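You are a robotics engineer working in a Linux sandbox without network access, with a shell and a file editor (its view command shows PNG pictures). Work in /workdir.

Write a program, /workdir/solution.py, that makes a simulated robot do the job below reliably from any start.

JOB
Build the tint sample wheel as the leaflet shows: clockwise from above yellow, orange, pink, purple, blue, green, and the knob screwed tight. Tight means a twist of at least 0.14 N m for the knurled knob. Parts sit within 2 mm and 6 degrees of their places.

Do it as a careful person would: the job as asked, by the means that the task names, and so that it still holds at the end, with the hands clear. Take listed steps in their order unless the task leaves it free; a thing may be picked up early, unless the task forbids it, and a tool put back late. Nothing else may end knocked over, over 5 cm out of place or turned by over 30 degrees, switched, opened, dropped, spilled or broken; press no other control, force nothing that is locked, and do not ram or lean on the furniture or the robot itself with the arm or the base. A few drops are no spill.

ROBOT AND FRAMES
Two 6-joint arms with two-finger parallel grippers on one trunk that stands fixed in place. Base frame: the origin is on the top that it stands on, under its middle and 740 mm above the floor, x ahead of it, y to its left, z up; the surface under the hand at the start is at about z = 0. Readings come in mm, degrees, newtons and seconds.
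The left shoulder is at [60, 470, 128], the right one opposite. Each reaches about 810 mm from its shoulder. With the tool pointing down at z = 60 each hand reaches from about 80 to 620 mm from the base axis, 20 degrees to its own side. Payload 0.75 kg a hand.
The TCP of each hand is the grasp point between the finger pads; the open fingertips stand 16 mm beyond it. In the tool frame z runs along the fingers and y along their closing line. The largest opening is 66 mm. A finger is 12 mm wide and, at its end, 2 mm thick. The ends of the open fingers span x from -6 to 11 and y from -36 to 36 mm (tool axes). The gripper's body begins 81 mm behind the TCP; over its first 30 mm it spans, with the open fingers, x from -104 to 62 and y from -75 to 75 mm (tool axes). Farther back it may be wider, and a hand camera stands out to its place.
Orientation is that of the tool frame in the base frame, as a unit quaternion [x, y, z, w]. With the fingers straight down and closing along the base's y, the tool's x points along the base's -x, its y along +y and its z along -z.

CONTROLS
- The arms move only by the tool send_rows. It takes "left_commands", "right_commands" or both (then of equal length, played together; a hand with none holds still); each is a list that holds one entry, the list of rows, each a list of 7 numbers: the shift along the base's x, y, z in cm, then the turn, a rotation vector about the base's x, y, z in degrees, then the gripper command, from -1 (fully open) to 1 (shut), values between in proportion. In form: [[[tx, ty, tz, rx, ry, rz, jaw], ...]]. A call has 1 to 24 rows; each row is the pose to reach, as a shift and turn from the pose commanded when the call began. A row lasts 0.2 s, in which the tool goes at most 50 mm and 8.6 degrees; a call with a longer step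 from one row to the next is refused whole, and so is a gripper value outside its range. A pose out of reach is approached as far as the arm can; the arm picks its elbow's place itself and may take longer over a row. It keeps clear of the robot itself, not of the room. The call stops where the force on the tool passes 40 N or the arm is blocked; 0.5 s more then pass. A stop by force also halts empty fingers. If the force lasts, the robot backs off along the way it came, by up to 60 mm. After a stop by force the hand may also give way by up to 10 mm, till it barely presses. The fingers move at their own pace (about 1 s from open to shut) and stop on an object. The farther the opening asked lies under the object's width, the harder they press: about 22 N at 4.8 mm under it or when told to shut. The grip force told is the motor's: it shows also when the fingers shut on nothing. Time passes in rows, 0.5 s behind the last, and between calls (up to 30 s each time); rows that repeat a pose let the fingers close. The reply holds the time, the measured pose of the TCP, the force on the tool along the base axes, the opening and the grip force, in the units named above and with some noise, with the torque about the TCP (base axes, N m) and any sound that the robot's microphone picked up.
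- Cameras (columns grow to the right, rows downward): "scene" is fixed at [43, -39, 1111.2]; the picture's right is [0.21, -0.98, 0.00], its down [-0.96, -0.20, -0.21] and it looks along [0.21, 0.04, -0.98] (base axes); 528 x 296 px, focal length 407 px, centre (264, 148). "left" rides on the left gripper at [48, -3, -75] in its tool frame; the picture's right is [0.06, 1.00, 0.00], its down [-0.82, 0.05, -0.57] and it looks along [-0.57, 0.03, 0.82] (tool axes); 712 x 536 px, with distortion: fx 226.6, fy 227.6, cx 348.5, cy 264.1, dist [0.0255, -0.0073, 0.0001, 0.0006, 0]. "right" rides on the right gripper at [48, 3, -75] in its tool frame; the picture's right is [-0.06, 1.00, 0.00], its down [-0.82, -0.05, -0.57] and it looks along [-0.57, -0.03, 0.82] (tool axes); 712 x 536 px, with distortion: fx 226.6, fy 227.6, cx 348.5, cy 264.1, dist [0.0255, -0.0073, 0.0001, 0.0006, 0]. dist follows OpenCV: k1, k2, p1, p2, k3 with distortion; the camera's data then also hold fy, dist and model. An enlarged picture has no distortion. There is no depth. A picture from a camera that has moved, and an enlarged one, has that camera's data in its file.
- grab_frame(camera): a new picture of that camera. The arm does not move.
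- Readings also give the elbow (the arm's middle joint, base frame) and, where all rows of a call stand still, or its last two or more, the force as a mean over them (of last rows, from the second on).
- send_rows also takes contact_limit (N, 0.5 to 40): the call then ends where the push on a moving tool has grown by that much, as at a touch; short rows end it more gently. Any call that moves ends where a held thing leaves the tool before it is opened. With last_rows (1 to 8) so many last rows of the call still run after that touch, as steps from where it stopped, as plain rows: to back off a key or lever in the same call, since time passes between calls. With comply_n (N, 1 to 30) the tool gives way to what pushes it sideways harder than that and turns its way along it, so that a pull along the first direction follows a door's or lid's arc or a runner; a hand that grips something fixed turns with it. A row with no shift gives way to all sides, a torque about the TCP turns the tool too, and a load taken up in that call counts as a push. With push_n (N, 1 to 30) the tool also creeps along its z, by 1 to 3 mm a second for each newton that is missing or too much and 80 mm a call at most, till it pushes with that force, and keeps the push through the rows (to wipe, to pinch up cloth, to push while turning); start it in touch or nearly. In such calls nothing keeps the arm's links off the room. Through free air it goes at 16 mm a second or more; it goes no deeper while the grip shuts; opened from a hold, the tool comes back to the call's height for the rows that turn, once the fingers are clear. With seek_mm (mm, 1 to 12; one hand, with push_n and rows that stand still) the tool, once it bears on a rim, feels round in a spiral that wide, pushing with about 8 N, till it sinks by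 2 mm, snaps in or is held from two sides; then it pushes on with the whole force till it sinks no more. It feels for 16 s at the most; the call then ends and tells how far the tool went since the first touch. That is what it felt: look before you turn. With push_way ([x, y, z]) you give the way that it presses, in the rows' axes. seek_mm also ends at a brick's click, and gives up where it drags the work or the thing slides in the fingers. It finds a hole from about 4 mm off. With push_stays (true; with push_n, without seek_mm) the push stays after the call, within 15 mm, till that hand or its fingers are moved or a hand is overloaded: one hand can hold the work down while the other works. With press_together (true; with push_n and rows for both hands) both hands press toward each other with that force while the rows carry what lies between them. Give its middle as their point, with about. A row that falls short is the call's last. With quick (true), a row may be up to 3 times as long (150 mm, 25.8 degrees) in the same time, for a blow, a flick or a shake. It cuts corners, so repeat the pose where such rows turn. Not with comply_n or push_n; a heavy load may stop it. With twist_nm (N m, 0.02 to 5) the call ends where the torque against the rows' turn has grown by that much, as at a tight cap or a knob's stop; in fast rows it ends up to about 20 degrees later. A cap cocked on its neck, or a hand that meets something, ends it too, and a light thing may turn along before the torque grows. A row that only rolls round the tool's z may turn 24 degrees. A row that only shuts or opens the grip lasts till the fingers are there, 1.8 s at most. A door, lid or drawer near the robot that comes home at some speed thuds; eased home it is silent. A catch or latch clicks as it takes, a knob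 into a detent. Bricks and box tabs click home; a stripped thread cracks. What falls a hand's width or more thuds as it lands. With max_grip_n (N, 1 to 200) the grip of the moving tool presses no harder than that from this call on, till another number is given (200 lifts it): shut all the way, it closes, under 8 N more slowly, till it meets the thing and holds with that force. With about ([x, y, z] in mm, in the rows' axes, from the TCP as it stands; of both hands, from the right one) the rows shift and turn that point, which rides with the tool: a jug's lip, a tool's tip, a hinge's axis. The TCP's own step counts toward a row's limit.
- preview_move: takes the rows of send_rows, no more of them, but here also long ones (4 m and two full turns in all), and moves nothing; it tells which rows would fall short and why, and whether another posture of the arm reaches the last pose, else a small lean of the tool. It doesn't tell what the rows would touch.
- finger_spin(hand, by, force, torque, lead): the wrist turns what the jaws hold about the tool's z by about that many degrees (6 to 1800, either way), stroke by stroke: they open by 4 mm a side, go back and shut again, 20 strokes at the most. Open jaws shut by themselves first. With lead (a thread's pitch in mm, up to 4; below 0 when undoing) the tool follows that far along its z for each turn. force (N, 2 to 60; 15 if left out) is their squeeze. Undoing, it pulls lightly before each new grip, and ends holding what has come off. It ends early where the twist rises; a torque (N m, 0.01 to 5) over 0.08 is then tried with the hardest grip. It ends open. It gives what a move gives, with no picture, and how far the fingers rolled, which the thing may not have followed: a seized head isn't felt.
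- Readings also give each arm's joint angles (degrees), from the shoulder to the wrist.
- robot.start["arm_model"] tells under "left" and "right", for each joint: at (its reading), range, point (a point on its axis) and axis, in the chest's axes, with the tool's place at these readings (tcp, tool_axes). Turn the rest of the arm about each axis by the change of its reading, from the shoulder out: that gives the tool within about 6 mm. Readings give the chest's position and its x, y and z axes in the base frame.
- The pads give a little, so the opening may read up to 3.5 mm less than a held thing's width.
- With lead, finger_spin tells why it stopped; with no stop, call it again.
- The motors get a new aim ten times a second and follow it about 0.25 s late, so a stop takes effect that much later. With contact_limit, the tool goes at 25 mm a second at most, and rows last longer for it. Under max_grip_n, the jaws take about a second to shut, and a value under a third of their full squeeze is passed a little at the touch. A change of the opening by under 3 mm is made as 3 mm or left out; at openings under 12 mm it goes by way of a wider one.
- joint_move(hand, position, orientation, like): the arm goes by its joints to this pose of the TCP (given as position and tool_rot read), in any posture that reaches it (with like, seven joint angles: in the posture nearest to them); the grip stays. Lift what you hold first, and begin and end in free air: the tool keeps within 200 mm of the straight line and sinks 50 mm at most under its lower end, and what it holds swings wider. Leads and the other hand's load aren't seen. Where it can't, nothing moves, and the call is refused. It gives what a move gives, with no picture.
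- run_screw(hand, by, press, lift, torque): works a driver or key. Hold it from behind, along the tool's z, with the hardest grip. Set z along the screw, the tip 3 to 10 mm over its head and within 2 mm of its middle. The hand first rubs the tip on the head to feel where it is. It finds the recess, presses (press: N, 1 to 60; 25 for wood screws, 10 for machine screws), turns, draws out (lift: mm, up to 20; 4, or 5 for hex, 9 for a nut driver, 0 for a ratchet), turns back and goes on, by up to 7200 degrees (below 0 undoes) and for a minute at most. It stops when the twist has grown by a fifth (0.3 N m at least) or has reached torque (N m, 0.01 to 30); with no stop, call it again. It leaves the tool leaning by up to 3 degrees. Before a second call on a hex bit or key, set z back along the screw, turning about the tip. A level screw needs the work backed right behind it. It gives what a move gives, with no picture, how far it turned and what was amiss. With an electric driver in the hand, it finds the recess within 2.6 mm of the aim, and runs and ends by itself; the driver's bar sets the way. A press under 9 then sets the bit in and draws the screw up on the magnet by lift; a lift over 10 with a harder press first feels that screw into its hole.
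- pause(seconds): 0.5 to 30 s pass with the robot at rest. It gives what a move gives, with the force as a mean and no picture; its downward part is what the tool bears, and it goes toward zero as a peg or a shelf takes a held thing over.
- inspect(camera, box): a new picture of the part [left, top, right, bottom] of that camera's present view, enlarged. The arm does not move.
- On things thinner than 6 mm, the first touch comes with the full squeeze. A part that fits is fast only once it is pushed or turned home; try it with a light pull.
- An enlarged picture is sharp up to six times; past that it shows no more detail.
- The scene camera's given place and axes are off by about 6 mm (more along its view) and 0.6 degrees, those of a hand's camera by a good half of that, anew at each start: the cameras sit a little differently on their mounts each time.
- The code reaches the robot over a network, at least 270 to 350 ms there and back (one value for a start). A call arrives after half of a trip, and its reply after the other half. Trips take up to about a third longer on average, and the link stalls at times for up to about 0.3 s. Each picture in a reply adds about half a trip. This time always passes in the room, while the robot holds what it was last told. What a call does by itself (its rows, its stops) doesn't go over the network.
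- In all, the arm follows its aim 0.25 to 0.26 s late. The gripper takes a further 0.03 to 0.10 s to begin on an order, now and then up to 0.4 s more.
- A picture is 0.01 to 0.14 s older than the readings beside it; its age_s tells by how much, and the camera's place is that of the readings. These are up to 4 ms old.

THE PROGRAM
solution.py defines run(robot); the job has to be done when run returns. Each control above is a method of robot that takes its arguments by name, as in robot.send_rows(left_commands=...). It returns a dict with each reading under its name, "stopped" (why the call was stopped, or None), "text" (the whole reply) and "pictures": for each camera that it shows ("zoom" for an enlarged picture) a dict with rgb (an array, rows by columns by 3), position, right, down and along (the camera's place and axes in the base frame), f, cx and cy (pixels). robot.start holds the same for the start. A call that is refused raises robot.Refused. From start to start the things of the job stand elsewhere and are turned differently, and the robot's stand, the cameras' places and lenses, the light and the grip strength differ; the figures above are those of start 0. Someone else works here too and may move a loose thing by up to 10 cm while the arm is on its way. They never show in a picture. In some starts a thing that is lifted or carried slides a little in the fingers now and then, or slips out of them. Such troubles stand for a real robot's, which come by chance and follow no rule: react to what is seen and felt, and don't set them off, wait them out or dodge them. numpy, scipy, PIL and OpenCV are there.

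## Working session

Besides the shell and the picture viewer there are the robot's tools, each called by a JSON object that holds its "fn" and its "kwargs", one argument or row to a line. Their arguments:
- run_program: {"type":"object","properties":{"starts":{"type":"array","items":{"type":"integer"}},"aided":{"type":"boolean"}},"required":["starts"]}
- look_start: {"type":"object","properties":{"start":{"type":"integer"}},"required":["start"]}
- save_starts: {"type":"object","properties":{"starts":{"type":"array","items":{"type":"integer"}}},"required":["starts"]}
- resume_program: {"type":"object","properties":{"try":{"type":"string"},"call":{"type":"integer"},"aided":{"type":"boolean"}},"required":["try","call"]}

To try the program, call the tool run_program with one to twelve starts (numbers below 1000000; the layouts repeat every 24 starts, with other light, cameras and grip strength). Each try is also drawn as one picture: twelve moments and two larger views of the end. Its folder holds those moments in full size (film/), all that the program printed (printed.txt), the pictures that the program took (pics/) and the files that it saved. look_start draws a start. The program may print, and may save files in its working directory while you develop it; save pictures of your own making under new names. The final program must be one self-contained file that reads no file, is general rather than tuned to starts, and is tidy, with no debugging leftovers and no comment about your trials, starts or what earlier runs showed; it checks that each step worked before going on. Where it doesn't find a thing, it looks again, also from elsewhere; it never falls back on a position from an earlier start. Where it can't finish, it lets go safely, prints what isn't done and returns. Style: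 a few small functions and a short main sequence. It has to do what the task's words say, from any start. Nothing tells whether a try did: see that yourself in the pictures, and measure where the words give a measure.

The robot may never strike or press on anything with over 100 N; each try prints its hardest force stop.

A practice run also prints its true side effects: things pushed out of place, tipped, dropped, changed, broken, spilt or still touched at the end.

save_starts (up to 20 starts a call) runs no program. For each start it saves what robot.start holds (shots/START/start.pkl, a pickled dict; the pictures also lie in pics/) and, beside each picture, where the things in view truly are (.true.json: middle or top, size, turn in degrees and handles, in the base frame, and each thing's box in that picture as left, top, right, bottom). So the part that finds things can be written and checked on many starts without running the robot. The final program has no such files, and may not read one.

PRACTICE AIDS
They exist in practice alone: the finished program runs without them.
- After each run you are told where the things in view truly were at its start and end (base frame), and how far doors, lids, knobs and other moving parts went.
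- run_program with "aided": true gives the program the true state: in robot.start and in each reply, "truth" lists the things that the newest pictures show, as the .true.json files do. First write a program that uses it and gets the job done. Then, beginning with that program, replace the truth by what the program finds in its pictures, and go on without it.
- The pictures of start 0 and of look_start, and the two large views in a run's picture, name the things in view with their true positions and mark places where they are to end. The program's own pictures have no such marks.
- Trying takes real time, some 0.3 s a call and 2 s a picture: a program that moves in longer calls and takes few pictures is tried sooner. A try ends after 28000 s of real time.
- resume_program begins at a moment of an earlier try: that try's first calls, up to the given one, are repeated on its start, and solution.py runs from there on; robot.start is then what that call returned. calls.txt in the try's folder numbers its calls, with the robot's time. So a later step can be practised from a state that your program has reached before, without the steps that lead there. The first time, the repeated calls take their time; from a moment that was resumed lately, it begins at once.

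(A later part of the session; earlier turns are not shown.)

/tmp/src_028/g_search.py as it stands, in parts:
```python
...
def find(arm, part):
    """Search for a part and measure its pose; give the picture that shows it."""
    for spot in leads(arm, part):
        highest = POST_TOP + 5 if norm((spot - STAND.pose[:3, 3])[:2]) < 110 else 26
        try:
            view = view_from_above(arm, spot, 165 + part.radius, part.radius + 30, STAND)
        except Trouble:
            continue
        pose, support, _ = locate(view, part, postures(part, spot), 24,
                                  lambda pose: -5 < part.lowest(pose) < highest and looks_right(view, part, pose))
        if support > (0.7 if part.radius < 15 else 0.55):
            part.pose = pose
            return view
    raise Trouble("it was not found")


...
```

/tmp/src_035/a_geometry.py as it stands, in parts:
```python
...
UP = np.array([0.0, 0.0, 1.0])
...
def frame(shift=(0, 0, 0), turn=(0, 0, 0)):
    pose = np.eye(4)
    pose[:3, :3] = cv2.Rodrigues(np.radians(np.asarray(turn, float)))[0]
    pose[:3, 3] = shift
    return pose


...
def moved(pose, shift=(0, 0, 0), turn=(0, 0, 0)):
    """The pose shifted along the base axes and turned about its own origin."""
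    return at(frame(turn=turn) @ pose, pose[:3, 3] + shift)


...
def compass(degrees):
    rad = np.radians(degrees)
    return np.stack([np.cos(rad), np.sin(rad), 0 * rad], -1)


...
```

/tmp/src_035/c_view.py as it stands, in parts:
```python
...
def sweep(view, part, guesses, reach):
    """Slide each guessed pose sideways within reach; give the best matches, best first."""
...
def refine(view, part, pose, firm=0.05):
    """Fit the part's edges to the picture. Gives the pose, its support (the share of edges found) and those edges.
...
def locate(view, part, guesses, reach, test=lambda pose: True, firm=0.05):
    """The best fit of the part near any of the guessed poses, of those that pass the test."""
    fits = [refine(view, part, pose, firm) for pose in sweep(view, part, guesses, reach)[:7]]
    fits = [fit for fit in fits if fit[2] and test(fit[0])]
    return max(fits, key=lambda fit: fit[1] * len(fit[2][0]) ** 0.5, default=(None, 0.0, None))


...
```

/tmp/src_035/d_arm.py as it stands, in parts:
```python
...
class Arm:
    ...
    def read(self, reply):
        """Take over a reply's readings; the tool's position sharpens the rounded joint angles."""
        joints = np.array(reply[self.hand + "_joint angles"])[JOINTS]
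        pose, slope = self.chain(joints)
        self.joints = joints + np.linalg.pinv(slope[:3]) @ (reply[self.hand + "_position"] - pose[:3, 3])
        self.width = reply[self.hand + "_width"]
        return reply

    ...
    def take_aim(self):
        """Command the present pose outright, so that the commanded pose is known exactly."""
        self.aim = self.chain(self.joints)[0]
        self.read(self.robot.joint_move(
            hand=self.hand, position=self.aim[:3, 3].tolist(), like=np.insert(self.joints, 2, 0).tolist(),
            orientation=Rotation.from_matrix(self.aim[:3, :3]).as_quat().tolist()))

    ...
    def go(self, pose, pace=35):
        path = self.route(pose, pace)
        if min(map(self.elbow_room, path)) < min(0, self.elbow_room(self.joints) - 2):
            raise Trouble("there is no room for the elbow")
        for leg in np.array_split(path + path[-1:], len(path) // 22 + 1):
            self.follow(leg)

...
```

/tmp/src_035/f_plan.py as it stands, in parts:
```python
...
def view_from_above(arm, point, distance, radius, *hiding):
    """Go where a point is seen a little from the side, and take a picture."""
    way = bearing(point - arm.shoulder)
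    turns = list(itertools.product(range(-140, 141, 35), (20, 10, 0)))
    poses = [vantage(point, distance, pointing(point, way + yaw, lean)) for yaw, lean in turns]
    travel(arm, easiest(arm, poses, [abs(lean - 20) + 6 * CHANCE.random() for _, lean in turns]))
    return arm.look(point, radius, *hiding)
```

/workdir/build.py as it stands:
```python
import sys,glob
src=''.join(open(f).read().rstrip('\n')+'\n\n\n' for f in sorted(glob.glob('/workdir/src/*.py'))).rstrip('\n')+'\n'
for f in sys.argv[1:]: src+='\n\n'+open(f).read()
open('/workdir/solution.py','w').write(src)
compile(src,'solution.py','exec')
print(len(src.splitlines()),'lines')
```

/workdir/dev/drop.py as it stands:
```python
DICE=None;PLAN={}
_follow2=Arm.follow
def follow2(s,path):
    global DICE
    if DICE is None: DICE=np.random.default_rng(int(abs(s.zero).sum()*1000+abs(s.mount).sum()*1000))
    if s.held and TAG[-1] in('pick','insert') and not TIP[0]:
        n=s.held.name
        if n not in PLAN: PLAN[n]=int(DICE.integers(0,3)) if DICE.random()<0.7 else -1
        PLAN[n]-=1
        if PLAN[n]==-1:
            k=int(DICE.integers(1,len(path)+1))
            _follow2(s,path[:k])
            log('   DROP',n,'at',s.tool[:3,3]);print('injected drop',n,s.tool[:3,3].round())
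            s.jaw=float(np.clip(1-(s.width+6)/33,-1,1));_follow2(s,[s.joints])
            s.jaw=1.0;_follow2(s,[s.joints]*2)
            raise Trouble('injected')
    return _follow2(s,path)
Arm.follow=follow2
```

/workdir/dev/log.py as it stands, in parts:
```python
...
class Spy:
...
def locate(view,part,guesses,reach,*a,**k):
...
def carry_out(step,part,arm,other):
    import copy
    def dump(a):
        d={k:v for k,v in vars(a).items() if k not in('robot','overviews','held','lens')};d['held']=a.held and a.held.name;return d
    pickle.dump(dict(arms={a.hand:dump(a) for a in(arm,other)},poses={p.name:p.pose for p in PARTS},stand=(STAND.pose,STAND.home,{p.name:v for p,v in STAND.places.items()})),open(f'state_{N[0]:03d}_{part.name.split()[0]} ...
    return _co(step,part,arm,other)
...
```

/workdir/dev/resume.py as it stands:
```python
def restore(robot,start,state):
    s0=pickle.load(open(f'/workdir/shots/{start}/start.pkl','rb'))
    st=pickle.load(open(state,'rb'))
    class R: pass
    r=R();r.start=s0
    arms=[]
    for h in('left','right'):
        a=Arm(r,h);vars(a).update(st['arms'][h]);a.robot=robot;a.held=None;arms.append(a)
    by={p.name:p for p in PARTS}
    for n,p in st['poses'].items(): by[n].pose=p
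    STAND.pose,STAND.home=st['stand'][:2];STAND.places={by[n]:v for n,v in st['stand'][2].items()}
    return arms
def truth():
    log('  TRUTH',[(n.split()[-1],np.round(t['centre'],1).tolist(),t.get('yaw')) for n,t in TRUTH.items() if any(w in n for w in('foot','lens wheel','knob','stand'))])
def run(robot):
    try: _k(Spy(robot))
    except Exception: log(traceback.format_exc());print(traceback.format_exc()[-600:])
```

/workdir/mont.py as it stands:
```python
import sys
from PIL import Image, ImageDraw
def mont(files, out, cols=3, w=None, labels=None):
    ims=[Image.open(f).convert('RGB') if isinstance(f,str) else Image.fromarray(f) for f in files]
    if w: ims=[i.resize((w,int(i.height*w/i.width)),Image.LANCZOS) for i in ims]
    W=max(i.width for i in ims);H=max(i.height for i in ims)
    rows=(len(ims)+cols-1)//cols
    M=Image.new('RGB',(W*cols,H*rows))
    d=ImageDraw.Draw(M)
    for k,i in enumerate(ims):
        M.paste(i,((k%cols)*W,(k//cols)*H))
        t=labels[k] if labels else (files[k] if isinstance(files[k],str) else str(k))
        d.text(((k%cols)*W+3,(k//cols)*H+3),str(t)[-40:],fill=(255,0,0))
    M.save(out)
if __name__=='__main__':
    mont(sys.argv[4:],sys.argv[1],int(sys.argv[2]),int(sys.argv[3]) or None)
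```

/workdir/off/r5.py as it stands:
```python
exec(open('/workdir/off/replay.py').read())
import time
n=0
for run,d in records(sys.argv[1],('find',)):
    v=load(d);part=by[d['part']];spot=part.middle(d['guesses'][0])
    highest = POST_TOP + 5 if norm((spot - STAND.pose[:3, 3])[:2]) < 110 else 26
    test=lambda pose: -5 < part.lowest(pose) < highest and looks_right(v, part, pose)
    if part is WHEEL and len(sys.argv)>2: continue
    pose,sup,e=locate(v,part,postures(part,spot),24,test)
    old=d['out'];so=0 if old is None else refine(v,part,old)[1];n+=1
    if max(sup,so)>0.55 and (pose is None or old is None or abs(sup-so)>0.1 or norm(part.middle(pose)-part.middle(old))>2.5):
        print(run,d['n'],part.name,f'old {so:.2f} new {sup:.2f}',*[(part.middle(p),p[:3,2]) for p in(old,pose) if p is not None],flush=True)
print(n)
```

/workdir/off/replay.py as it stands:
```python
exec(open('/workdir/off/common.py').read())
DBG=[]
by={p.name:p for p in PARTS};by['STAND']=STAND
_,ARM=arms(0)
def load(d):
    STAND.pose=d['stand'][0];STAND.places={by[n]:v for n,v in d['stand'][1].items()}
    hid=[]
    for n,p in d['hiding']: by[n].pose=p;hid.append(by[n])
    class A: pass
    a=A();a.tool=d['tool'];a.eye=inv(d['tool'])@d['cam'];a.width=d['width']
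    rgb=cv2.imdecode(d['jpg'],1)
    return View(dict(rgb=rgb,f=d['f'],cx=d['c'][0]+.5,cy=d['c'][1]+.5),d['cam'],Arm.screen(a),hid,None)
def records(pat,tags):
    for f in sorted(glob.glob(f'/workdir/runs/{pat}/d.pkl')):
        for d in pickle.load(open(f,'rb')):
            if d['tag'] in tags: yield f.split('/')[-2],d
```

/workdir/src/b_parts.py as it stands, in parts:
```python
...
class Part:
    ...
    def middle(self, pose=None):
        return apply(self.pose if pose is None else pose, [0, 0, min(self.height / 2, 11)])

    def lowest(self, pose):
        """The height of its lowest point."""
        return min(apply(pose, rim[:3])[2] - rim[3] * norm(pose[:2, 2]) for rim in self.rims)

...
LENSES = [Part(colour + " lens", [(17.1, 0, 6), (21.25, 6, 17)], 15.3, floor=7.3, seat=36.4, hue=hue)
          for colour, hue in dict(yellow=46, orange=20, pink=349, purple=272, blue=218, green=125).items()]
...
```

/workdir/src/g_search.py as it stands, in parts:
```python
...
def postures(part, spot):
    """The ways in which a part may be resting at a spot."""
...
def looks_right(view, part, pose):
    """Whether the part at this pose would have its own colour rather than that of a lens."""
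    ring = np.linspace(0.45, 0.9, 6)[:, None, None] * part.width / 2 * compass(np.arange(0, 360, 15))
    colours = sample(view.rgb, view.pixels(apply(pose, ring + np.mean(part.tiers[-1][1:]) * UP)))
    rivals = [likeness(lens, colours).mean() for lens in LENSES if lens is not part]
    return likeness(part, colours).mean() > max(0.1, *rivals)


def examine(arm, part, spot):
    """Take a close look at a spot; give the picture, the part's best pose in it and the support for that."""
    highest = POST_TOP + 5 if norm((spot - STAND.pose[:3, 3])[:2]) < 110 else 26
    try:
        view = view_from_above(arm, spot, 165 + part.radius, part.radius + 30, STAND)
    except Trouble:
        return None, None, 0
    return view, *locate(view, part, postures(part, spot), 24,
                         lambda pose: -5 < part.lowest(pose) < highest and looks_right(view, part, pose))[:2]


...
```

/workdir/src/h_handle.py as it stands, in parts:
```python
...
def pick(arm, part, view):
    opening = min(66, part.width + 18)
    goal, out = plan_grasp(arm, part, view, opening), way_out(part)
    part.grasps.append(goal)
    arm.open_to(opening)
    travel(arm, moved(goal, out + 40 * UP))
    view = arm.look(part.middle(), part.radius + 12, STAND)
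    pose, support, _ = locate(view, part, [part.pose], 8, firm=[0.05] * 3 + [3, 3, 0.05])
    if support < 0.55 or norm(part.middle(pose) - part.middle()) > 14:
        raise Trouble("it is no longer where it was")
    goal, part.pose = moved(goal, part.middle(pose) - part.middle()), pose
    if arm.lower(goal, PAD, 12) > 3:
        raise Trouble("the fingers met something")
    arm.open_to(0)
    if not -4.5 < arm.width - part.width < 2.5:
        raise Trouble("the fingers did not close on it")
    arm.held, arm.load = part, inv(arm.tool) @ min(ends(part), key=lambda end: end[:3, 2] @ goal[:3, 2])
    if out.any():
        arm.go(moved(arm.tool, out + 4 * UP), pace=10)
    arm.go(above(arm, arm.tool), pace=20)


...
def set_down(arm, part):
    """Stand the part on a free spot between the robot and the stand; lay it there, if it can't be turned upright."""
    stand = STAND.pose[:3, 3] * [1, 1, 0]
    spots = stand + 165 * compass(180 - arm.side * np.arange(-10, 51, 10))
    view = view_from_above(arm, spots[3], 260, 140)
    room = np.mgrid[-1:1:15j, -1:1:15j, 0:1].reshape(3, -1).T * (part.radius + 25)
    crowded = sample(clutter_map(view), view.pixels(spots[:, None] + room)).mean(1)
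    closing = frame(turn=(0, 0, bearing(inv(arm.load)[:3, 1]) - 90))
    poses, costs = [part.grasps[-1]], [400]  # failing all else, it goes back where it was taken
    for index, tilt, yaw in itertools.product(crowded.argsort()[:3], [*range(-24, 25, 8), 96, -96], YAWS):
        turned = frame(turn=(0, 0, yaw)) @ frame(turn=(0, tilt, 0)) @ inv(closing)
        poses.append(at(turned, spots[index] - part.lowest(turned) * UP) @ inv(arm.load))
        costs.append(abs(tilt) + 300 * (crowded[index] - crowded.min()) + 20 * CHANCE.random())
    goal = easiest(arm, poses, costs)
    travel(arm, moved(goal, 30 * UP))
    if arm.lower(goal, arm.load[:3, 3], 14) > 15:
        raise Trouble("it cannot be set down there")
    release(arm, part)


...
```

View /workdir/runs/039_start53/film.png

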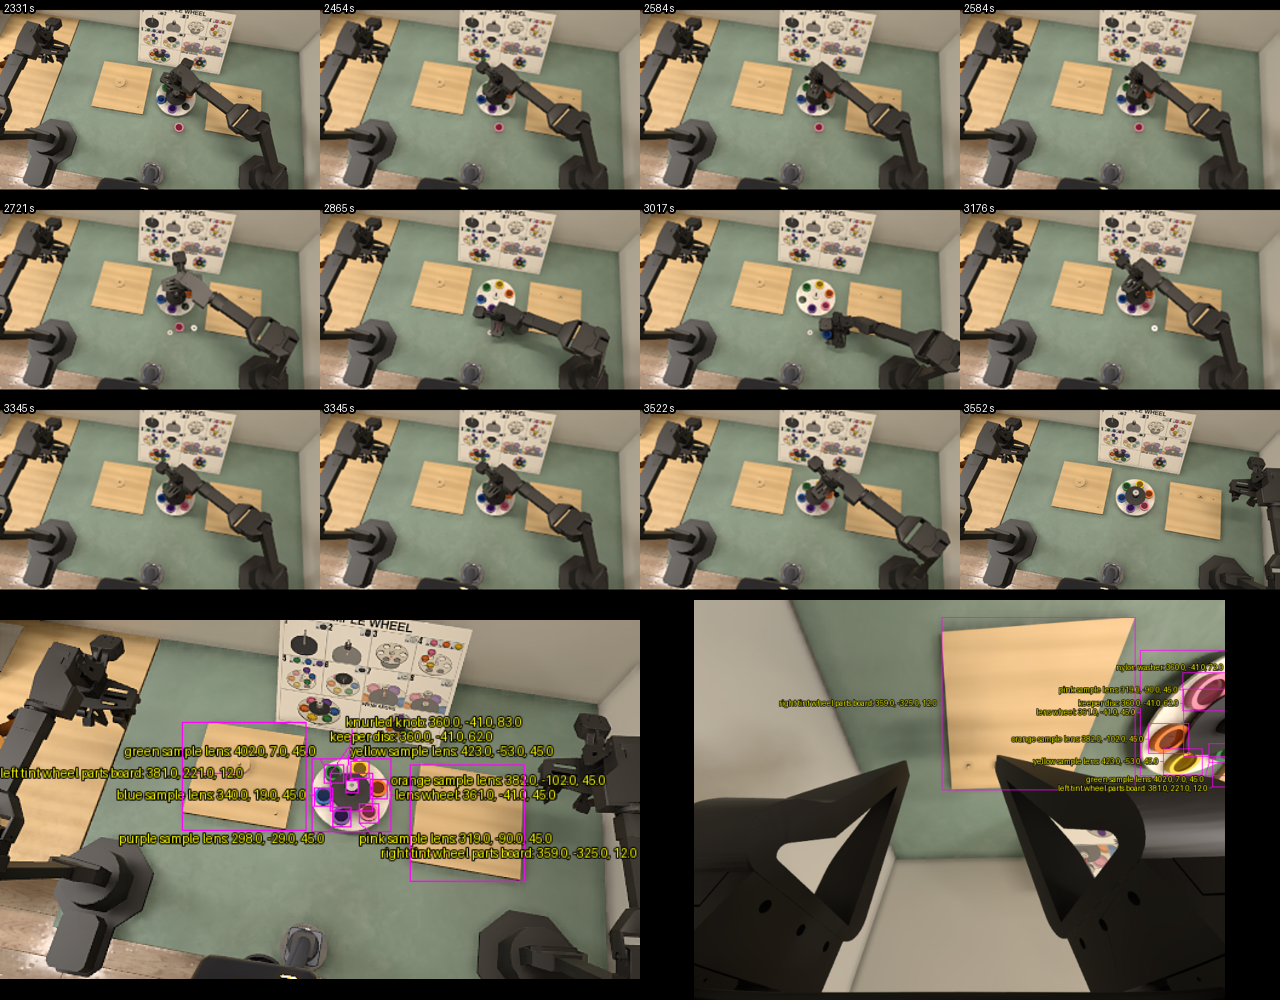

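```bash
cd /workdir && R=runs/039_start53; python3 mont.py /tmp/m.png 3 520 $R/v358_find.jpg $R/v361_find.jpg $R/v373_find.jpg $R/v187_find.jpg $R/v269_find.jpg $R/v726_is_seated.jpg; cat off/common.py; python3 build.py; timeout 560 python3 off/r5.py '03[45]*' skip
```

```text
import glob,pickle,sys,re
import numpy as np
np.set_printoptions(precision=2,suppress=True,linewidth=200)
exec(''.join(open(f).read()+'\n\n' for f in sorted(glob.glob('/workdir/src/*.py'))))
def arms(start):
    class R: pass
    r=R();r.start=pickle.load(open(f'/workdir/shots/{start}/start.pkl','rb'))
    return Arm(r,'left'),Arm(r,'right')
1235 lines
035_start51 227 yellow lens old 0.90 new 0.36 (array([ 277.3 , -346.72,   20.48]), array([0.  , 0.01, 1.  ])) (array([ 277.58, -347.1 ,   16.88]), array([ 0.08, -0.01, -1.  ]))
035_start51 715 blue lens old 0.57 new 0.00 (array([ 246.49, -115.12,   25.87]), array([-0.69, -0.72, -0.04]))
035_start53 490 pink lens old 0.93 new 0.39 (array([323.84, -97.32,  53.01]), array([-0.55,  0.32,  0.77])) (array([323.9 , -97.51,  53.56]), array([-0.54,  0.32,  0.78]))
035_start53 521 pink lens old 0.91 new 0.37 (array([321.49, -98.35,  55.01]), array([-0.5 ,  0.32,  0.81])) (array([321.46, -98.36,  54.99]), array([-0.5 ,  0.32,  0.81]))
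035_start53 535 pink lens old 0.88 new 0.35 (array([323.45, -95.94,  49.53]), array([-0.59,  0.33,  0.74])) (array([ 321.24, -100.76,   56.82]), array([ 0.12,  0.27, -0.95]))
035_start53 665 purple lens old 0.90 new 0.56 (array([ 177.61, -404.75,    8.66]), array([-0.,  0., -1.])) (array([ 177.58, -404.42,    6.81]), array([-0.03, -0.01, -1.  ]))
035_start53 818 blue lens old 0.51 new 0.85 (array([ 331.37, -194.97,   11.71]), array([0.  , 0.4 , 0.92])) (array([ 331.56, -192.54,   16.36]), array([-0.  , -0.41, -0.91]))
035_start53 821 blue lens old 0.51 new 0.85 (array([ 331.63, -195.04,   11.26]), array([0.  , 0.4 , 0.92])) (array([ 331.76, -192.65,   16.28]), array([-0.  , -0.41, -0.91]))
035_start53 838 blue lens old 0.44 new 0.84 (array([ 331.47, -195.39,   12.28]), array([0.  , 0.38, 0.92])) (array([ 331.59, -192.83,   16.04]), array([-0.01, -0.41, -0.91]))
035_start53 848 blue lens old 0.62 new 0.54 (array([ 331.58, -195.08,   10.88]), array([0.01, 0.4 , 0.92])) (array([ 331.72, -192.71,   15.27]), array([ 0.06, -0.34, -0.94]))
215
```

View /tmp/m.png

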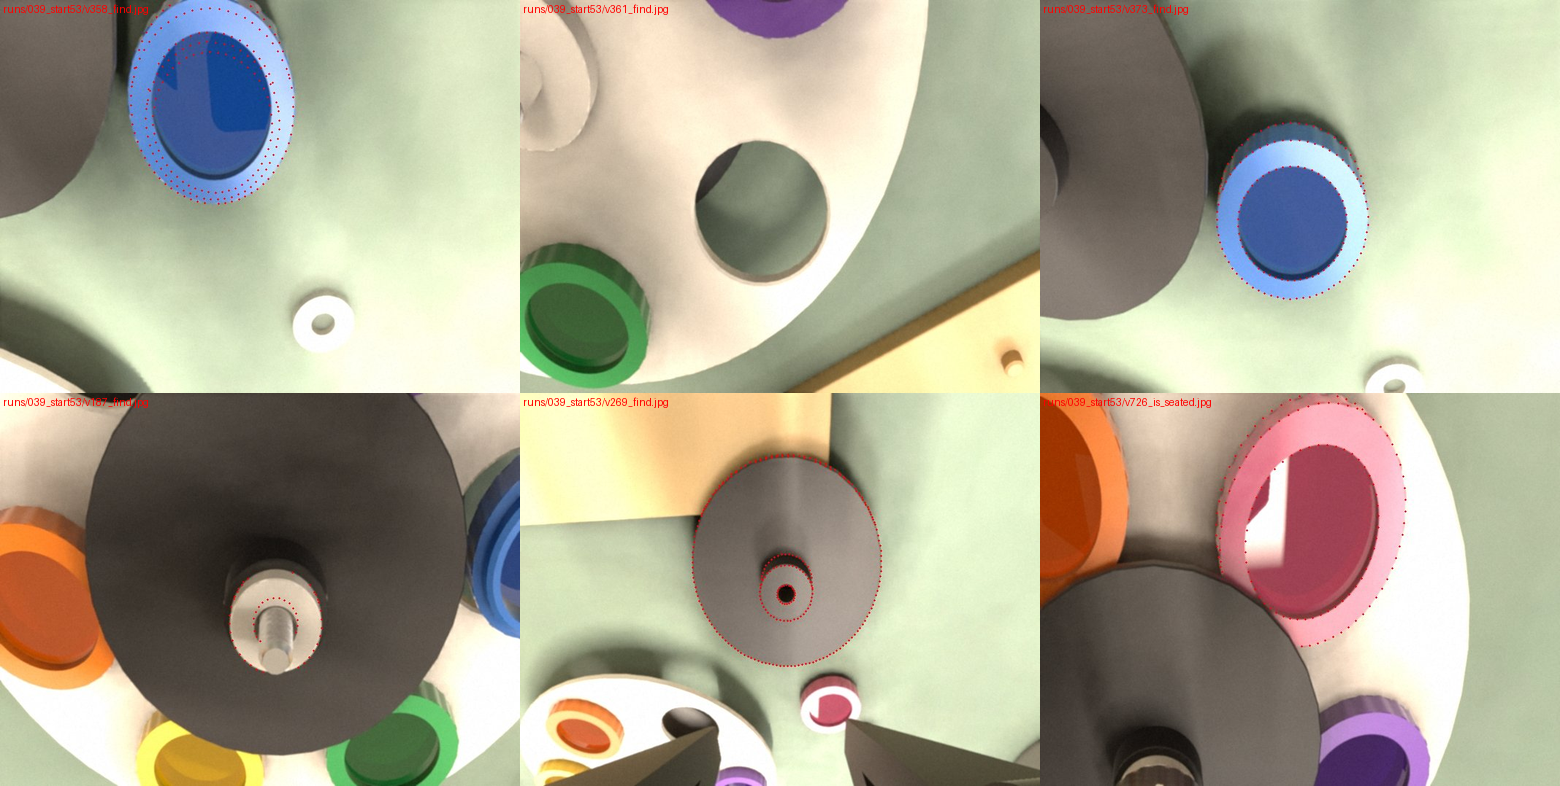

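```bash
cd /workdir && python3 - <<'EOF'
def sub(f,a,b):
    s=open(f).read(); assert s.count(a)==1,(f,a,s.count(a)); open(f,'w').write(s.replace(a,b))
sub('src/c_view.py','''    fits = [refine(view, part, pose, firm) for pose in sweep(view, part, guesses, reach)[:7]]
''','''    matches = sweep(view, part, guesses, reach)
    ways_up = [[pose for pose in matches if round(pose[2, 2]) == way] for way in (1, 0, -1)]
    fits = [refine(view, part, pose, firm) for poses in ways_up for pose in poses[:9]]
''')
sub('src/h_handle.py','''    spots = stand + 165 * compass(180 - arm.side * np.arange(-10, 51, 10))
    view = view_from_above(arm, spots[3], 260, 140)
''','''    spots = stand + 165 * compass(180 - arm.side * np.arange(-30, 51, 10))
    view = view_from_above(arm, spots[4], 280, 170)
''')
EOF
python3 build.py; time timeout 570 python3 off/r5.py '03[459]*' skip
```

```text
1237 lines
035_start53 490 pink lens old 0.93 new 0.39 (array([323.84, -97.32,  53.01]), array([-0.55,  0.32,  0.77])) (array([323.9 , -97.51,  53.56]), array([-0.54,  0.32,  0.78]))
035_start53 521 pink lens old 0.91 new 0.37 (array([321.49, -98.35,  55.01]), array([-0.5 ,  0.32,  0.81])) (array([321.46, -98.36,  54.99]), array([-0.5 ,  0.32,  0.81]))
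035_start53 665 purple lens old 0.90 new 0.56 (array([ 177.61, -404.75,    8.66]), array([-0.,  0., -1.])) (array([ 177.58, -404.42,    6.81]), array([-0.03, -0.01, -1.  ]))
035_start53 818 blue lens old 0.51 new 0.85 (array([ 331.37, -194.97,   11.71]), array([0.  , 0.4 , 0.92])) (array([ 331.56, -192.54,   16.36]), array([-0.  , -0.41, -0.91]))
035_start53 821 blue lens old 0.51 new 0.85 (array([ 331.63, -195.04,   11.26]), array([0.  , 0.4 , 0.92])) (array([ 331.76, -192.65,   16.28]), array([-0.  , -0.41, -0.91]))
035_start53 838 blue lens old 0.44 new 0.84 (array([ 331.47, -195.39,   12.28]), array([0.  , 0.38, 0.92])) (array([ 331.59, -192.83,   16.04]), array([-0.01, -0.41, -0.91]))
228
real	5m10.363s
user	4m56.824s
sys	0m12.147s
```

```bash
cd /workdir && python3 - <<'EOF'
def sub(f,a,b):
    s=open(f).read(); assert s.count(a)==1,(f,a,s.count(a)); open(f,'w').write(s.replace(a,b))
sub('src/g_search.py','''    return view, *locate(view, part, postures(part, spot), 24,
                         lambda pose: -5 < part.lowest(pose) < highest and looks_right(view, part, pose))[:2]
''','''    pose, support, _ = locate(view, part, postures(part, spot), 24,
                              lambda pose: -5 < part.lowest(pose) < highest and looks_right(view, part, pose))
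    if 0.3 < support < part.sure:  # a fit that began far off may settle only on a second go
        pose, support, _ = refine(view, part, pose)
    return view, pose, support
''')
EOF
cat > off/r6.py <<'EOF'
exec(open('/workdir/off/replay.py').read())
for run,d in records(sys.argv[1],('find',)):
    if d['out'] is None: continue
    v=load(d);part=by[d['part']]
    pose,s,_=refine(v,part,d['out'])
    if part.sure-0.12<s<0.8: print(run,d['n'],part.name,f'{s:.2f}',part.middle(pose),pose[:3,2])
EOF
python3 off/r6.py '0[23]*' 2>&1 | grep -v "keeper disc 0.[67]" | tail -40
cat > dev/k6.py <<'EOF'
def _k(robot):
    import glob
    left,right=restore(robot,51,glob.glob('/workdir/runs/035_start51/state_*_blue.pkl')[0])
    for a in (left,right):
        a.read(robot.start);a.lag=np.zeros(6);a.jaw=float(np.clip(1-a.width/33,-1,1))
    right.take_aim()
    LENSES[4].pose=frame((246,-122,0))
    try:
        carry_out(fit,LENSES[4],right,left)
    finally:
        pickle.dump(D,open('d.pkl','wb'))
EOF
ls runs/035_start51/state*; python3 build.py dev/log.py dev/resume.py dev/k6.py
```

```text
028_start25 91 spacer sleeve 0.78 [343.19 -44.89  23.75] [-0.01  0.01  1.  ]
028_start28 733 nylon washer 0.76 [ 329.44 -289.5    12.44] [ 0.01  0.04 -1.  ]
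029_start0 76 knurled knob 0.59 [ 432.69 -251.88   12.17] [0.04 0.07 1.  ]
029_start0 88 knurled knob 0.61 [215.83 141.29 -10.55] [0.01 0.04 1.  ]
032_start0 453 knurled knob 0.75 [200.93  -9.51  13.48] [0.68 0.73 0.  ]
032_start2 373 knurled knob 0.69 [167.58 -12.43  13.66] [0.69 0.72 0.  ]
032_start2 395 knurled knob 0.69 [167.85 -12.08  12.75] [ 0.69  0.72 -0.01]
032_start2 400 knurled knob 0.66 [ 393.69 -251.98   12.75] [0.01 0.04 1.  ]
035_start51 540 purple lens 0.80 [ 291.13 -290.31   20.12] [ 0.  0. -1.]
035_start53 848 blue lens 0.62 [ 331.58 -195.09   10.89] [0.01 0.4  0.92]
039_start53 187 nylon washer 0.74 [366.04 -48.59  73.62] [-0.29 -0.08  0.95]
runs/035_start51/state_050_spacer.pkl
runs/035_start51/state_124_lens.pkl
runs/035_start51/state_221_yellow.pkl
runs/035_start51/state_261_orange.pkl
runs/035_start51/state_391_pink.pkl
runs/035_start51/state_458_purple.pkl
runs/035_start51/state_621_blue.pkl
1375 lines
```

{"fn": "resume_program", "kwargs": {
  "try": "035_start51",
  "call": 643
}}

```text
start 51: the program ran to its end; ended at 1508 s after 144 calls; force stops 1, the hardest at 53 N; side effects: none; picture: runs/040_start51/film.png
truly, at the start (base frame, mm): spacer sleeve middle [125.0, 107.0, 11.0], turned 23.0 degrees; lens wheel middle [312.0, 198.0, 27.0], turned -103.0 degrees; yellow sample lens middle [280.0, -339.0, 21.0], turned -36.0 degrees; orange sample lens middle [201.0, -433.0, 21.0], turned 158.0 degrees; pink sample lens middle [289.0, -403.0, 21.0], turned -90.0 degrees; purple sample lens middle [187.0, -341.0, 21.0], turned -44.0 degrees; blue sample lens middle [266.0, -192.0, 17.0], turned 29.0 degrees; green sample lens middle [128.0, -264.0, 9.0], turned 139.0 degrees; keeper disc middle [401.0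, -209.0, 20.0], turned -33.0 degrees; nylon washer middle [379.0, -350.0, 22.0], turned -90.0 degrees; knurled knob middle [383.0, -465.0, 14.0], turned -2.0 degrees; wheel foot middle [309.0, -45.0, 45.0], turned -90.0 degrees; left tint wheel parts board middle [290.0, 185.0, 12.0], turned -103.0 degrees; right tint wheel parts board middle [309.0, -325.0, 12.0], turned -90.0 degrees; tint wheel leaflet middle [581.0, -49.0, 133.0], turned -90.0 degrees
truly, at the end (base frame, mm): lens wheel middle [309.0, -42.0, 45.0], turned -107.0 degrees; yellow sample lens middle [371.0, -60.0, 45.0], turned -62.0 degrees; orange sample lens middle [324.0, -104.0, 44.0], turned 70.0 degrees; pink sample lens middle [263.0, -85.0, 44.0], turned -60.0 degrees; purple sample lens middle [248.0, -23.0, 44.0], turned -42.0 degrees; blue sample lens middle [295.0, 20.0, 45.0], turned -177.0 degrees; green sample lens middle [128.0, -264.0, 9.0], turned 139.0 degrees; keeper disc middle [401.0, -209.0, 20.0], turned -33.0 degrees; nylon washer middle [379.0, -350.0, 22.0], turned -90.0 degrees; knurled knob middle [383.0, -465.0, 14.0], turned -2.0 degrees; wheel foot middle [309.0, -42.0, 45.0], turned -90.0 degrees; tint wheel leaflet middle [581.0, -49.0, 133.0], turned -90.0 degrees; left tint wheel parts board middle [288.0, 184.0, 12.0], turned -103.0 degrees; right tint wheel parts board middle [309.0, -325.0, 12.0], turned -90.0 degrees
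blue lens: there is no room for the hand
blue lens: stopped in row 4 (right hand): the force on the tool passed its limit at 53 N (the readings are from after the stop); the commanded pose is now the measured one
```

```bash
cd /workdir; R=runs/040_start51; cut -c1-190 $R/log.txt | head -130
```

```text
[1] joint_move
[1] > fit right blue lens
[1] > is_seated right blue lens
[1] < is_seated False
[1] > find right blue lens
[6]    locate blue lens sup 0.87 n 160 <[ 246.58 -122.69   16.66] z[ 0.01  0.   -1.  ]> 
[6] > pick right blue lens view
[6] > plan_grasp right blue lens view 60.50
[6] ! plan_grasp Trouble('there is no room for the hand')
[6] ! pick Trouble('there is no room for the hand')
[6] ! fit Trouble('there is no room for the hand')
[6] > back_off left
[6] > back_off right
[7] > find_stand right
[10]    locate STAND sup 0.88 n 925 <[311.77 -50.79  -0.76] z[ 0.   -0.01  1.  ]> d [-0.14  0.46 -0.21  0.14  0.01 -0.16]
[10] > fit right blue lens
[10] > is_seated right blue lens
[10] < is_seated False
[10] > find right blue lens
[14]    locate blue lens sup 0.88 n 182 <[ 246.5  -122.47   16.56] z[ 0.  0. -1.]> 
[14] > pick right blue lens view
[14] > plan_grasp right blue lens view 60.50
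[15] < plan_grasp <[ 241.17 -128.36   15.69] z[ 0.36  0.4  -0.85]>
[16]    open_to 60.50 -> 60.8
[22]    locate blue lens sup 0.90 n 142 <[ 246.32 -122.54   16.37] z[ 0.02  0.02 -1.  ]> d [-0.17 -0.08 -0.18  0.79 -0.86 -0.  ]
[23]        [2.7  0.69 1.73] F [-2.2 -5.1  2.7]
[24]        [0.93 1.89 1.28] F [-0.6  0.8 -0.1]
[25]        [0.28 1.13 0.06] F [-0.8  0.8  0.1]
[25]    lower -> 0.06 tilt [ 0.41  0.09 -0.4 ] joints [  67.    7.  134.  -49.   11. -110.]
[26]    open_to 0.00 -> 41.7
[28] > measure_load right blue lens
[29]    locate blue lens sup 0.65 n 112 <[ 223.54 -147.26   70.46] z[ 0.19  0.23 -0.95]> d [-0.66 -3.78  0.83 12.74 -9.94  0.33]
[29] > set_down right blue lens
[39] STOPPED send_rows stopped in row 4 (right hand): the force on the tool passed its limit at 53 N (the readings are from after the stop); the commanded pose is now the measured one [86.8,
[39] ! set_down Trouble('stopped in row 4 (right hand): the force on the tool passed its limit at 53 N (the readings are from after the stop); the commanded pose is now the measured one')
[39] ! fit Trouble('stopped in row 4 (right hand): the force on the tool passed its limit at 53 N (the readings are from after the stop); the commanded pose is now the measured one')
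[39] > back_off left
[39] > back_off right
[39] > set_down right blue lens
[50]        [ 2.5   5.04 10.36] F [ -8.6 -12.9  15.2]
[51]        [2.64 5.42 9.86] F [-4.  -1.2 13.6]
[52]        [2.48 5.02 9.65] F [-2.2  2.  13. ]
[53]        [2.37 4.92 9.4 ] F [ 0.8  5.9 12.7]
[54]        [2.09 4.01 9.17] F [ 0.7  7.1 10.5]
[55]        [1.68 2.92 9.09] F [ 3.4 11.2 13. ]
[55]    lower -> 9.09 tilt [ 1.6  -0.74  0.03] joints [  67.    6.  134.  -51.   11. -110.]
[55] > release right blue lens
[56]    open_to 52.50 -> 52.6
[58] > find_stand right
[62]    locate STAND sup 0.77 n 808 <[313.63 -48.28  -0.6 ] z[-0.02 -0.04  1.  ]> d [ 1.86  2.51  0.16  2.02 -1.03 -1.37]
[62] > fit right blue lens
[62] > is_seated right blue lens
[62] < is_seated False
[62] > find right blue lens
[66]    locate blue lens sup 0.85 n 155 <[ 244.62 -139.16   21.47] z[ 0.6  0.8 -0. ]> 
[66] > pick right blue lens view
[66] > plan_grasp right blue lens view 60.50
[67] < plan_grasp <[ 246.19 -137.1    31.01] z[ 0.43  0.56 -0.71]>
[68]    open_to 60.50 -> 60.5
[73]    locate blue lens sup 0.89 n 184 <[ 243.9  -139.59   21.11] z[ 0.6   0.8  -0.01]> d [-0.73 -0.43 -0.35 -0.33  0.25  0.25]
[74]        [1.98 2.25 2.93] F [-2.  -2.8  3.1]
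[75]        [1.7  1.95 2.25] F [-0.3  2.2  0.8]
[76]        [-0.18  0.01 -0.39] F [ 0.9  3.1 -0.1]
[76]    lower -> -0.39 tilt [ 0.18  0.04 -0.14] joints [  66.    4.  143. -137.   13.  151.]
[77]    open_to 0.00 -> 41.7
[79] > measure_load right blue lens
[80]    locate blue lens sup 0.94 n 159 <[ 231.01 -158.34   64.25] z[ 0.6   0.8  -0.02]> d [-0.65 -1.08  1.69 -0.57  0.42 -0.37]
[80] > set_down right blue lens
[89]        [ 0.16 -1.21 11.99] F [ 0.2 -4.4  1.1]
[90]        [ 0.59  1.66 11.76] F [-1.1  0.5  2.8]
[91]        [0.33 0.43 9.82] F [-0.2  1.5  2.5]
[92]        [-0.25 -0.27  6.11] F [-0.1  1.   2.2]
[93]        [-0.8   0.87  3.72] F [-0.9  1.6  1.2]
[94]        [ 0.78 -0.84  1.18] F [-0.3  2.7 -0.1]
[95]        [-0.19 -0.48 -0.08] F [-0.9  1.1  0.1]
[95]    lower -> -0.08 tilt [-0.02  0.81 -2.92] joints [ 92.  11. 128. -52.  48. 121.]
[95] > release right blue lens
[96]    open_to 52.50 -> 52.6
[97] > is_seated right blue lens
[97] < is_seated False
[97] > find right blue lens
[101]    locate blue lens sup 0.28 n 47 <[ 161.47 -148.44   29.15] z[-0.98 -0.18 -0.02]> 
[113]    locate blue lens sup 0.95 n 137 <[ 139.22 -143.21    0.08] z[0.01 0.   1.  ]> 
[113] > pick right blue lens view
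[113] > plan_grasp right blue lens view 60.50
[114] < plan_grasp <[ 139.22 -142.66   24.52] z[-0.    0.17 -0.98]>
[115]    open_to 60.50 -> 60.8
[119]    locate blue lens sup 0.99 n 142 <[ 139.43 -143.14   -0.51] z[0.   0.01 1.  ]> d [ 0.21  0.08 -0.59 -0.07 -0.16  0.  ]
[120]        [ 0.03 -1.29 11.52] F [-0.9 -4.   1.5]
[121]        [ 0.44  1.09 11.15] F [1.2 0.3 2.3]
[122]        [-0.05  0.63  9.35] F [0.1 1.7 2.6]
[123]        [-0.27 -1.17  5.13] F [1.7 1.9 1.9]
[124]        [0.34 0.28 3.65] F [1.5 1.  1.6]
[125]        [-0.48  1.    1.56] F [1.3 1.9 1.5]
[126]        [-0.14 -0.21 -0.82] F [1.  1.8 3. ]
[126]    lower -> -0.82 tilt [-0.27  0.13 -0.66] joints [ 75.   4. 128.   8.  37. -17.]
[127]    open_to 0.00 -> 41.7
[128] > insert right blue lens
[131] > measure_load right blue lens
[132]    locate blue lens sup 0.90 n 110 <[300.28  15.33  72.4 ] z[-0.01 -0.01  1.  ]> d [ 1.29 -0.62  2.16  0.11 -0.47 -0.  ]
[133]    locate STAND sup 0.76 n 361 <[313.71 -48.49  -0.55] z[-0.01 -0.04  1.  ]> d [ 0.08 -0.21  0.05 -0.25  0.16 -0.13]
[134]        [-1.46 -0.28  8.2 ] F [0.6 4.4 1. ]
[135]        [ 1.63 -0.23  6.27] F [2.6 3.4 2.4]
[136]        [-0.21 -0.67  5.69] F [-1.  -0.7  1.6]
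[137]        [-0.41  0.91  1.37] F [1.5 3.5 1.4]
[138]        [ 0.73 -0.51  0.37] F [2.2 4.2 2.2]
[138]    lower -> 0.37 tilt [-0.3  -0.05  0.07] joints [64. 33. 75.  2. 60. 11.]
[138] < insert <[298.19  11.67  61.37] z[ 0.11  0.17 -0.98]>
[138] > release right blue lens
[139]    open_to 52.50 -> 52.6
[140] > is_seated right blue lens
[143]    locate STAND sup 0.77 n 778 <[312.82 -49.7   -0.72] z[-0.   -0.01  1.  ]> d [-0.89 -1.22 -0.16 -1.8   0.74  0.27]
[144]    locate blue lens sup 0.99 n 147 <[299.74  12.29  35.67] z[0. 0. 1.]> d [ 0.17 -0.36 -0.47 -0.44  0.19  0.  ]
[144] < is_seated True
[144] < fit True
```

```bash
cd /workdir && python3 - <<'EOF'
def sub(f,a,b):
    s=open(f).read(); assert s.count(a)==1,(f,a,s.count(a)); open(f,'w').write(s.replace(a,b))
sub('src/h_handle.py','''    if out.any():
        arm.go(moved(arm.tool, out + 4 * UP), pace=10)
''','''    if out.any():
        part.grasps.append(moved(goal, out))
        arm.go(moved(arm.tool, out + 4 * UP), pace=10)
''')
sub('src/h_handle.py','''  # failing all else, it goes back where it was taken''','''  # failing all else, it goes back where it was lifted''')
EOF
python3 build.py dev/log.py dev/drop.py
```

```text
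1364 lines
```

{"fn": "run_program", "kwargs": {
  "starts": [55,56,57,58]
}}

```text
start 55: the program ran to its end; ended at 2038 s after 1144 calls; force stops 0; side effects: none; picture: runs/041_start55/film.png
truly, at the start (base frame, mm): spacer sleeve middle [152.0, 168.0, 12.0], turned 89.0 degrees; lens wheel middle [316.0, 372.0, 21.0], turned 56.0 degrees; yellow sample lens middle [295.0, -394.0, 21.0], turned -71.0 degrees; orange sample lens middle [118.0, -250.0, 9.0], turned 127.0 degrees; pink sample lens middle [439.0, -431.0, 15.0], turned -172.0 degrees; purple sample lens middle [158.0, -358.0, 9.0], turned 164.0 degrees; blue sample lens middle [290.0, -232.0, 21.0], turned -89.0 degrees; green sample lens middle [222.0, -228.0, 21.0], turned 114.0 degrees; keeper disc middle [393.0, -190.0, 20.0], turned 139.0 degrees; nylon washer middle [381.0, -334.0, 22.0], turned -89.0 degrees; knurled knob middle [421.0, -308.0, 20.0], turned -13.0 degrees; right tint wheel parts board middle [311.0, -310.0, 12.0], turned -89.0 degrees; left tint wheel parts board middle [304.0, 254.0, 12.0], turned -88.0 degrees
truly, at the end (base frame, mm): lens wheel middle [312.0, -52.0, 45.0], turned 23.0 degrees; yellow sample lens middle [375.0, -61.0, 45.0], turned -74.0 degrees; orange sample lens middle [337.0, -112.0, 45.0], turned 126.0 degrees; pink sample lens middle [272.0, -103.0, 45.0], turned 163.0 degrees; purple sample lens middle [249.0, -44.0, 45.0], turned -79.0 degrees; blue sample lens middle [287.0, 7.0, 45.0], turned -140.0 degrees; green sample lens middle [350.0, -2.0, 45.0], turned 30.0 degrees; keeper disc middle [312.0, -52.0, 62.0], turned 102.0 degrees; nylon washer middle [311.0, -52.0, 72.0], turned -128.0 degrees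; knurled knob middle [312.0, -53.0, 83.0], turned -75.0 degrees; right tint wheel parts board middle [310.0, -312.0, 12.0], turned -90.0 degrees; left tint wheel parts board middle [304.0, 254.0, 12.0], turned -88.0 degrees
injected drop spacer sleeve [256. -19. 140.]
spacer sleeve: injected
injected drop yellow lens [ 318. -386.  139.]
yellow lens: injected
injected drop orange lens [ 132. -211.  139.]
orange lens: injected
injected drop pink lens [ 439. -436.  134.]
pink lens: injected
injected drop purple lens [ 196. -312.  135.]
purple lens: injected
injected drop blue lens [285. -72. 137.]
blue lens: injected
injected drop keeper disc [ 389. -196.   60.]
keeper disc: injected
injected drop nylon washer [ 383. -339.  121.]
nylon washer: injected
injected drop knurled knob [321. -91. 137.]
knurled knob: injected
calls 1144 cpu 198

start 56: the program ran to its end; ended at 1867 s after 1096 calls; force stops 0; side effects: none; picture: runs/041_start56/film.png
truly, at the start (base frame, mm): spacer sleeve middle [248.0, 264.0, 23.0], turned 53.0 degrees; lens wheel middle [381.0, 280.0, 27.0], turned -101.0 degrees; yellow sample lens middle [299.0, -316.0, 21.0], turned 12.0 degrees; orange sample lens middle [267.0, -247.0, 21.0], turned -90.0 degrees; pink sample lens middle [378.0, -343.0, 21.0], turned 79.0 degrees; purple sample lens middle [186.0, -279.0, 9.0], turned 108.0 degrees; blue sample lens middle [346.0, -192.0, 17.0], turned 178.0 degrees; green sample lens middle [170.0, -349.0, 9.0], turned -32.0 degrees; keeper disc middle [429.0, -257.0, 20.0], turned -90.0 degrees; nylon washer middle [429.0, -350.0, 22.0], turned -90.0 degrees; knurled knob middle [475.0, -426.0, 20.0], turned -167.0 degrees; right tint wheel parts board middle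 [359.0, -325.0, 12.0], turned -90.0 degrees; left tint wheel parts board middle [360.0, 266.0, 12.0], turned -101.0 degrees; wheel foot middle [359.0, -45.0, 45.0], turned -90.0 degrees
truly, at the end (base frame, mm): lens wheel middle [360.0, -49.0, 45.0], turned -127.0 degrees; yellow sample lens middle [419.0, -24.0, 45.0], turned -2.0 degrees; orange sample lens middle [411.0, -87.0, 45.0], turned -72.0 degrees; pink sample lens middle [353.0, -113.0, 45.0], turned -7.0 degrees; purple sample lens middle [302.0, -75.0, 45.0], turned 61.0 degrees; blue sample lens middle [309.0, -12.0, 45.0], turned 143.0 degrees; green sample lens middle [368.0, 14.0, 45.0], turned 129.0 degrees; keeper disc middle [360.0, -49.0, 62.0], turned -127.0 degrees; nylon washer middle [360.0, -49.0, 72.0], turned -86.0 degrees; knurled knob middle [360.0, -49.0, 83.0], turned -140.0 degrees; right tint wheel parts board middle [357.0, -325.0, 12.0], turned -90.0 degrees; left tint wheel parts board middle [358.0, 267.0, 12.0], turned -101.0 degrees
injected drop orange lens [ 288. -221.  137.]
orange lens: injected
injected drop pink lens [ 357. -110.  138.]
pink lens: injected
green lens: it is no longer where it was
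injected drop nylon washer [ 397. -244.  138.]
nylon washer: injected
injected drop knurled knob [ 469. -424.  119.]
knurled knob: injected
calls 1096 cpu 170

start 57: the program ran to its end; ended at 2825 s after 1622 calls; force stops 0; side effects: none; picture: runs/041_start57/film.png
truly, at the start (base frame, mm): spacer sleeve middle [244.0, 159.0, 23.0], turned 47.0 degrees; lens wheel middle [409.0, 333.0, 23.0], turned 141.0 degrees; yellow sample lens middle [330.0, -320.0, 21.0], turned -85.0 degrees; orange sample lens middle [244.0, -296.0, 21.0], turned -179.0 degrees; pink sample lens middle [371.0, -401.0, 21.0], turned -173.0 degrees; purple sample lens middle [233.0, -446.0, 16.0], turned -97.0 degrees; blue sample lens middle [323.0, -243.0, 21.0], turned -85.0 degrees; green sample lens middle [168.0, -287.0, 9.0], turned -148.0 degrees; keeper disc middle [413.0, -244.0, 20.0], turned -85.0 degrees; nylon washer middle [422.0, -337.0, 22.0], turned -85.0 degrees; knurled knob middle [482.0, -403.0, 20.0], turned -70.0 degrees; left tint wheel parts board middle [351.0, 225.0, 12.0], turned -76.0 degrees; right tint wheel parts board middle [350.0, -318.0, 12.0], turned -85.0 degrees; wheel foot middle [359.0, -45.0, 45.0], turned -90.0 degrees; red tape gun middle [273.0, 829.0, 29.0], turned 10.0 degrees
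truly, at the end (base frame, mm): lens wheel middle [358.0, -46.0, 45.0], turned 102.0 degrees; yellow sample lens middle [421.0, -33.0, 45.0], turned -35.0 degrees; orange sample lens middle [401.0, -93.0, 45.0], turned -131.0 degrees; pink sample lens middle [339.0, -107.0, 45.0], turned 92.0 degrees; purple sample lens middle [295.0, -59.0, 45.0], turned -14.0 degrees; blue sample lens middle [315.0, 1.0, 45.0], turned -159.0 degrees; green sample lens middle [378.0, 15.0, 45.0], turned -56.0 degrees; keeper disc middle [357.0, -46.0, 62.0], turned -143.0 degrees; nylon washer middle [358.0, -46.0, 72.0], turned -135.0 degrees; knurled knob middle [358.0, -45.0, 83.0], turned 98.0 degrees; right tint wheel parts board middle [348.0, -319.0, 12.0], turned -84.0 degrees; left tint wheel parts board middle [351.0, 225.0, 12.0], turned -76.0 degrees
injected drop spacer sleeve [268. 124. 135.]
spacer sleeve: injected
spacer sleeve: it was not found
spacer sleeve: it was not found
spacer sleeve: it was not found
injected drop yellow lens [431. -30. 118.]
yellow lens: injected
pink lens: the fingers did not close on it
injected drop pink lens [ 354. -108.  105.]
pink lens: injected
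injected drop purple lens [ 239. -450.   76.]
purple lens: injected
injected drop blue lens [327.   3.  81.]
blue lens: injected
injected drop green lens [338. -65. 133.]
green lens: injected
injected drop keeper disc [ 414. -225.  139.]
keeper disc: injected
injected drop nylon washer [367. -44. 125.]
nylon washer: injected
nylon washer: it was not found
nylon washer: it was not found
nylon washer: it was not found
injected drop knurled knob [ 484. -407.  100.]
knurled knob: injected
calls 1622 cpu 334

start 58: the program ran to its end; ended at 1788 s after 1006 calls; force stops 0; side effects: none; picture: runs/041_start58/film.png
truly, at the start (base frame, mm): spacer sleeve middle [243.0, 261.0, 23.0], turned -76.0 degrees; lens wheel middle [409.0, 169.0, 23.0], turned 99.0 degrees; yellow sample lens middle [339.0, -325.0, 21.0], turned -90.0 degrees; orange sample lens middle [201.0, -205.0, 9.0], turned 102.0 degrees; pink sample lens middle [346.0, -448.0, 21.0], turned 87.0 degrees; purple sample lens middle [185.0, -315.0, 9.0], turned -126.0 degrees; blue sample lens middle [305.0, -220.0, 21.0], turned 176.0 degrees; green sample lens middle [278.0, -431.0, 21.0], turned 140.0 degrees; keeper disc middle [429.0, -257.0, 20.0], turned -90.0 degrees; nylon washer middle [429.0, -350.0, 22.0], turned -90.0 degrees; knurled knob middle [368.0, -395.0, 20.0], turned -115.0 degrees; right tint wheel parts board middle [359.0, -325.0, 12.0], turned -90.0 degrees; left tint wheel parts board middle [359.0, 246.0, 12.0], turned -84.0 degrees; red tape gun middle [273.0, 829.0, 29.0], turned 10.0 degrees
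truly, at the end (base frame, mm): lens wheel middle [359.0, -49.0, 45.0], turned 58.0 degrees; yellow sample lens middle [413.0, -83.0, 45.0], turned -152.0 degrees; orange sample lens middle [356.0, -113.0, 45.0], turned 145.0 degrees; pink sample lens middle [302.0, -79.0, 45.0], turned 121.0 degrees; purple sample lens middle [305.0, -15.0, 45.0], turned -173.0 degrees; blue sample lens middle [361.0, 15.0, 45.0], turned -16.0 degrees; green sample lens middle [416.0, -19.0, 45.0], turned 156.0 degrees; keeper disc middle [360.0, -48.0, 62.0], turned -124.0 degrees; nylon washer middle [359.0, -48.0, 72.0], turned -45.0 degrees; knurled knob middle [359.0, -48.0, 83.0], turned 50.0 degrees; right tint wheel parts board middle [359.0, -325.0, 12.0], turned -90.0 degrees; left tint wheel parts board middle [359.0, 246.0, 12.0], turned -84.0 degrees
injected drop spacer sleeve [239. 264.  74.]
spacer sleeve: injected
injected drop yellow lens [ 380. -190.  136.]
yellow lens: injected
injected drop orange lens [ 197. -206.   70.]
orange lens: injected
injected drop pink lens [ 316. -189.  137.]
pink lens: injected
injected drop blue lens [ 306. -200.  137.]
blue lens: injected
injected drop keeper disc [ 426. -255.  136.]
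keeper disc: injected
injected drop knurled knob [ 367. -391.  120.]
knurled knob: injected
calls 1006 cpu 180
```

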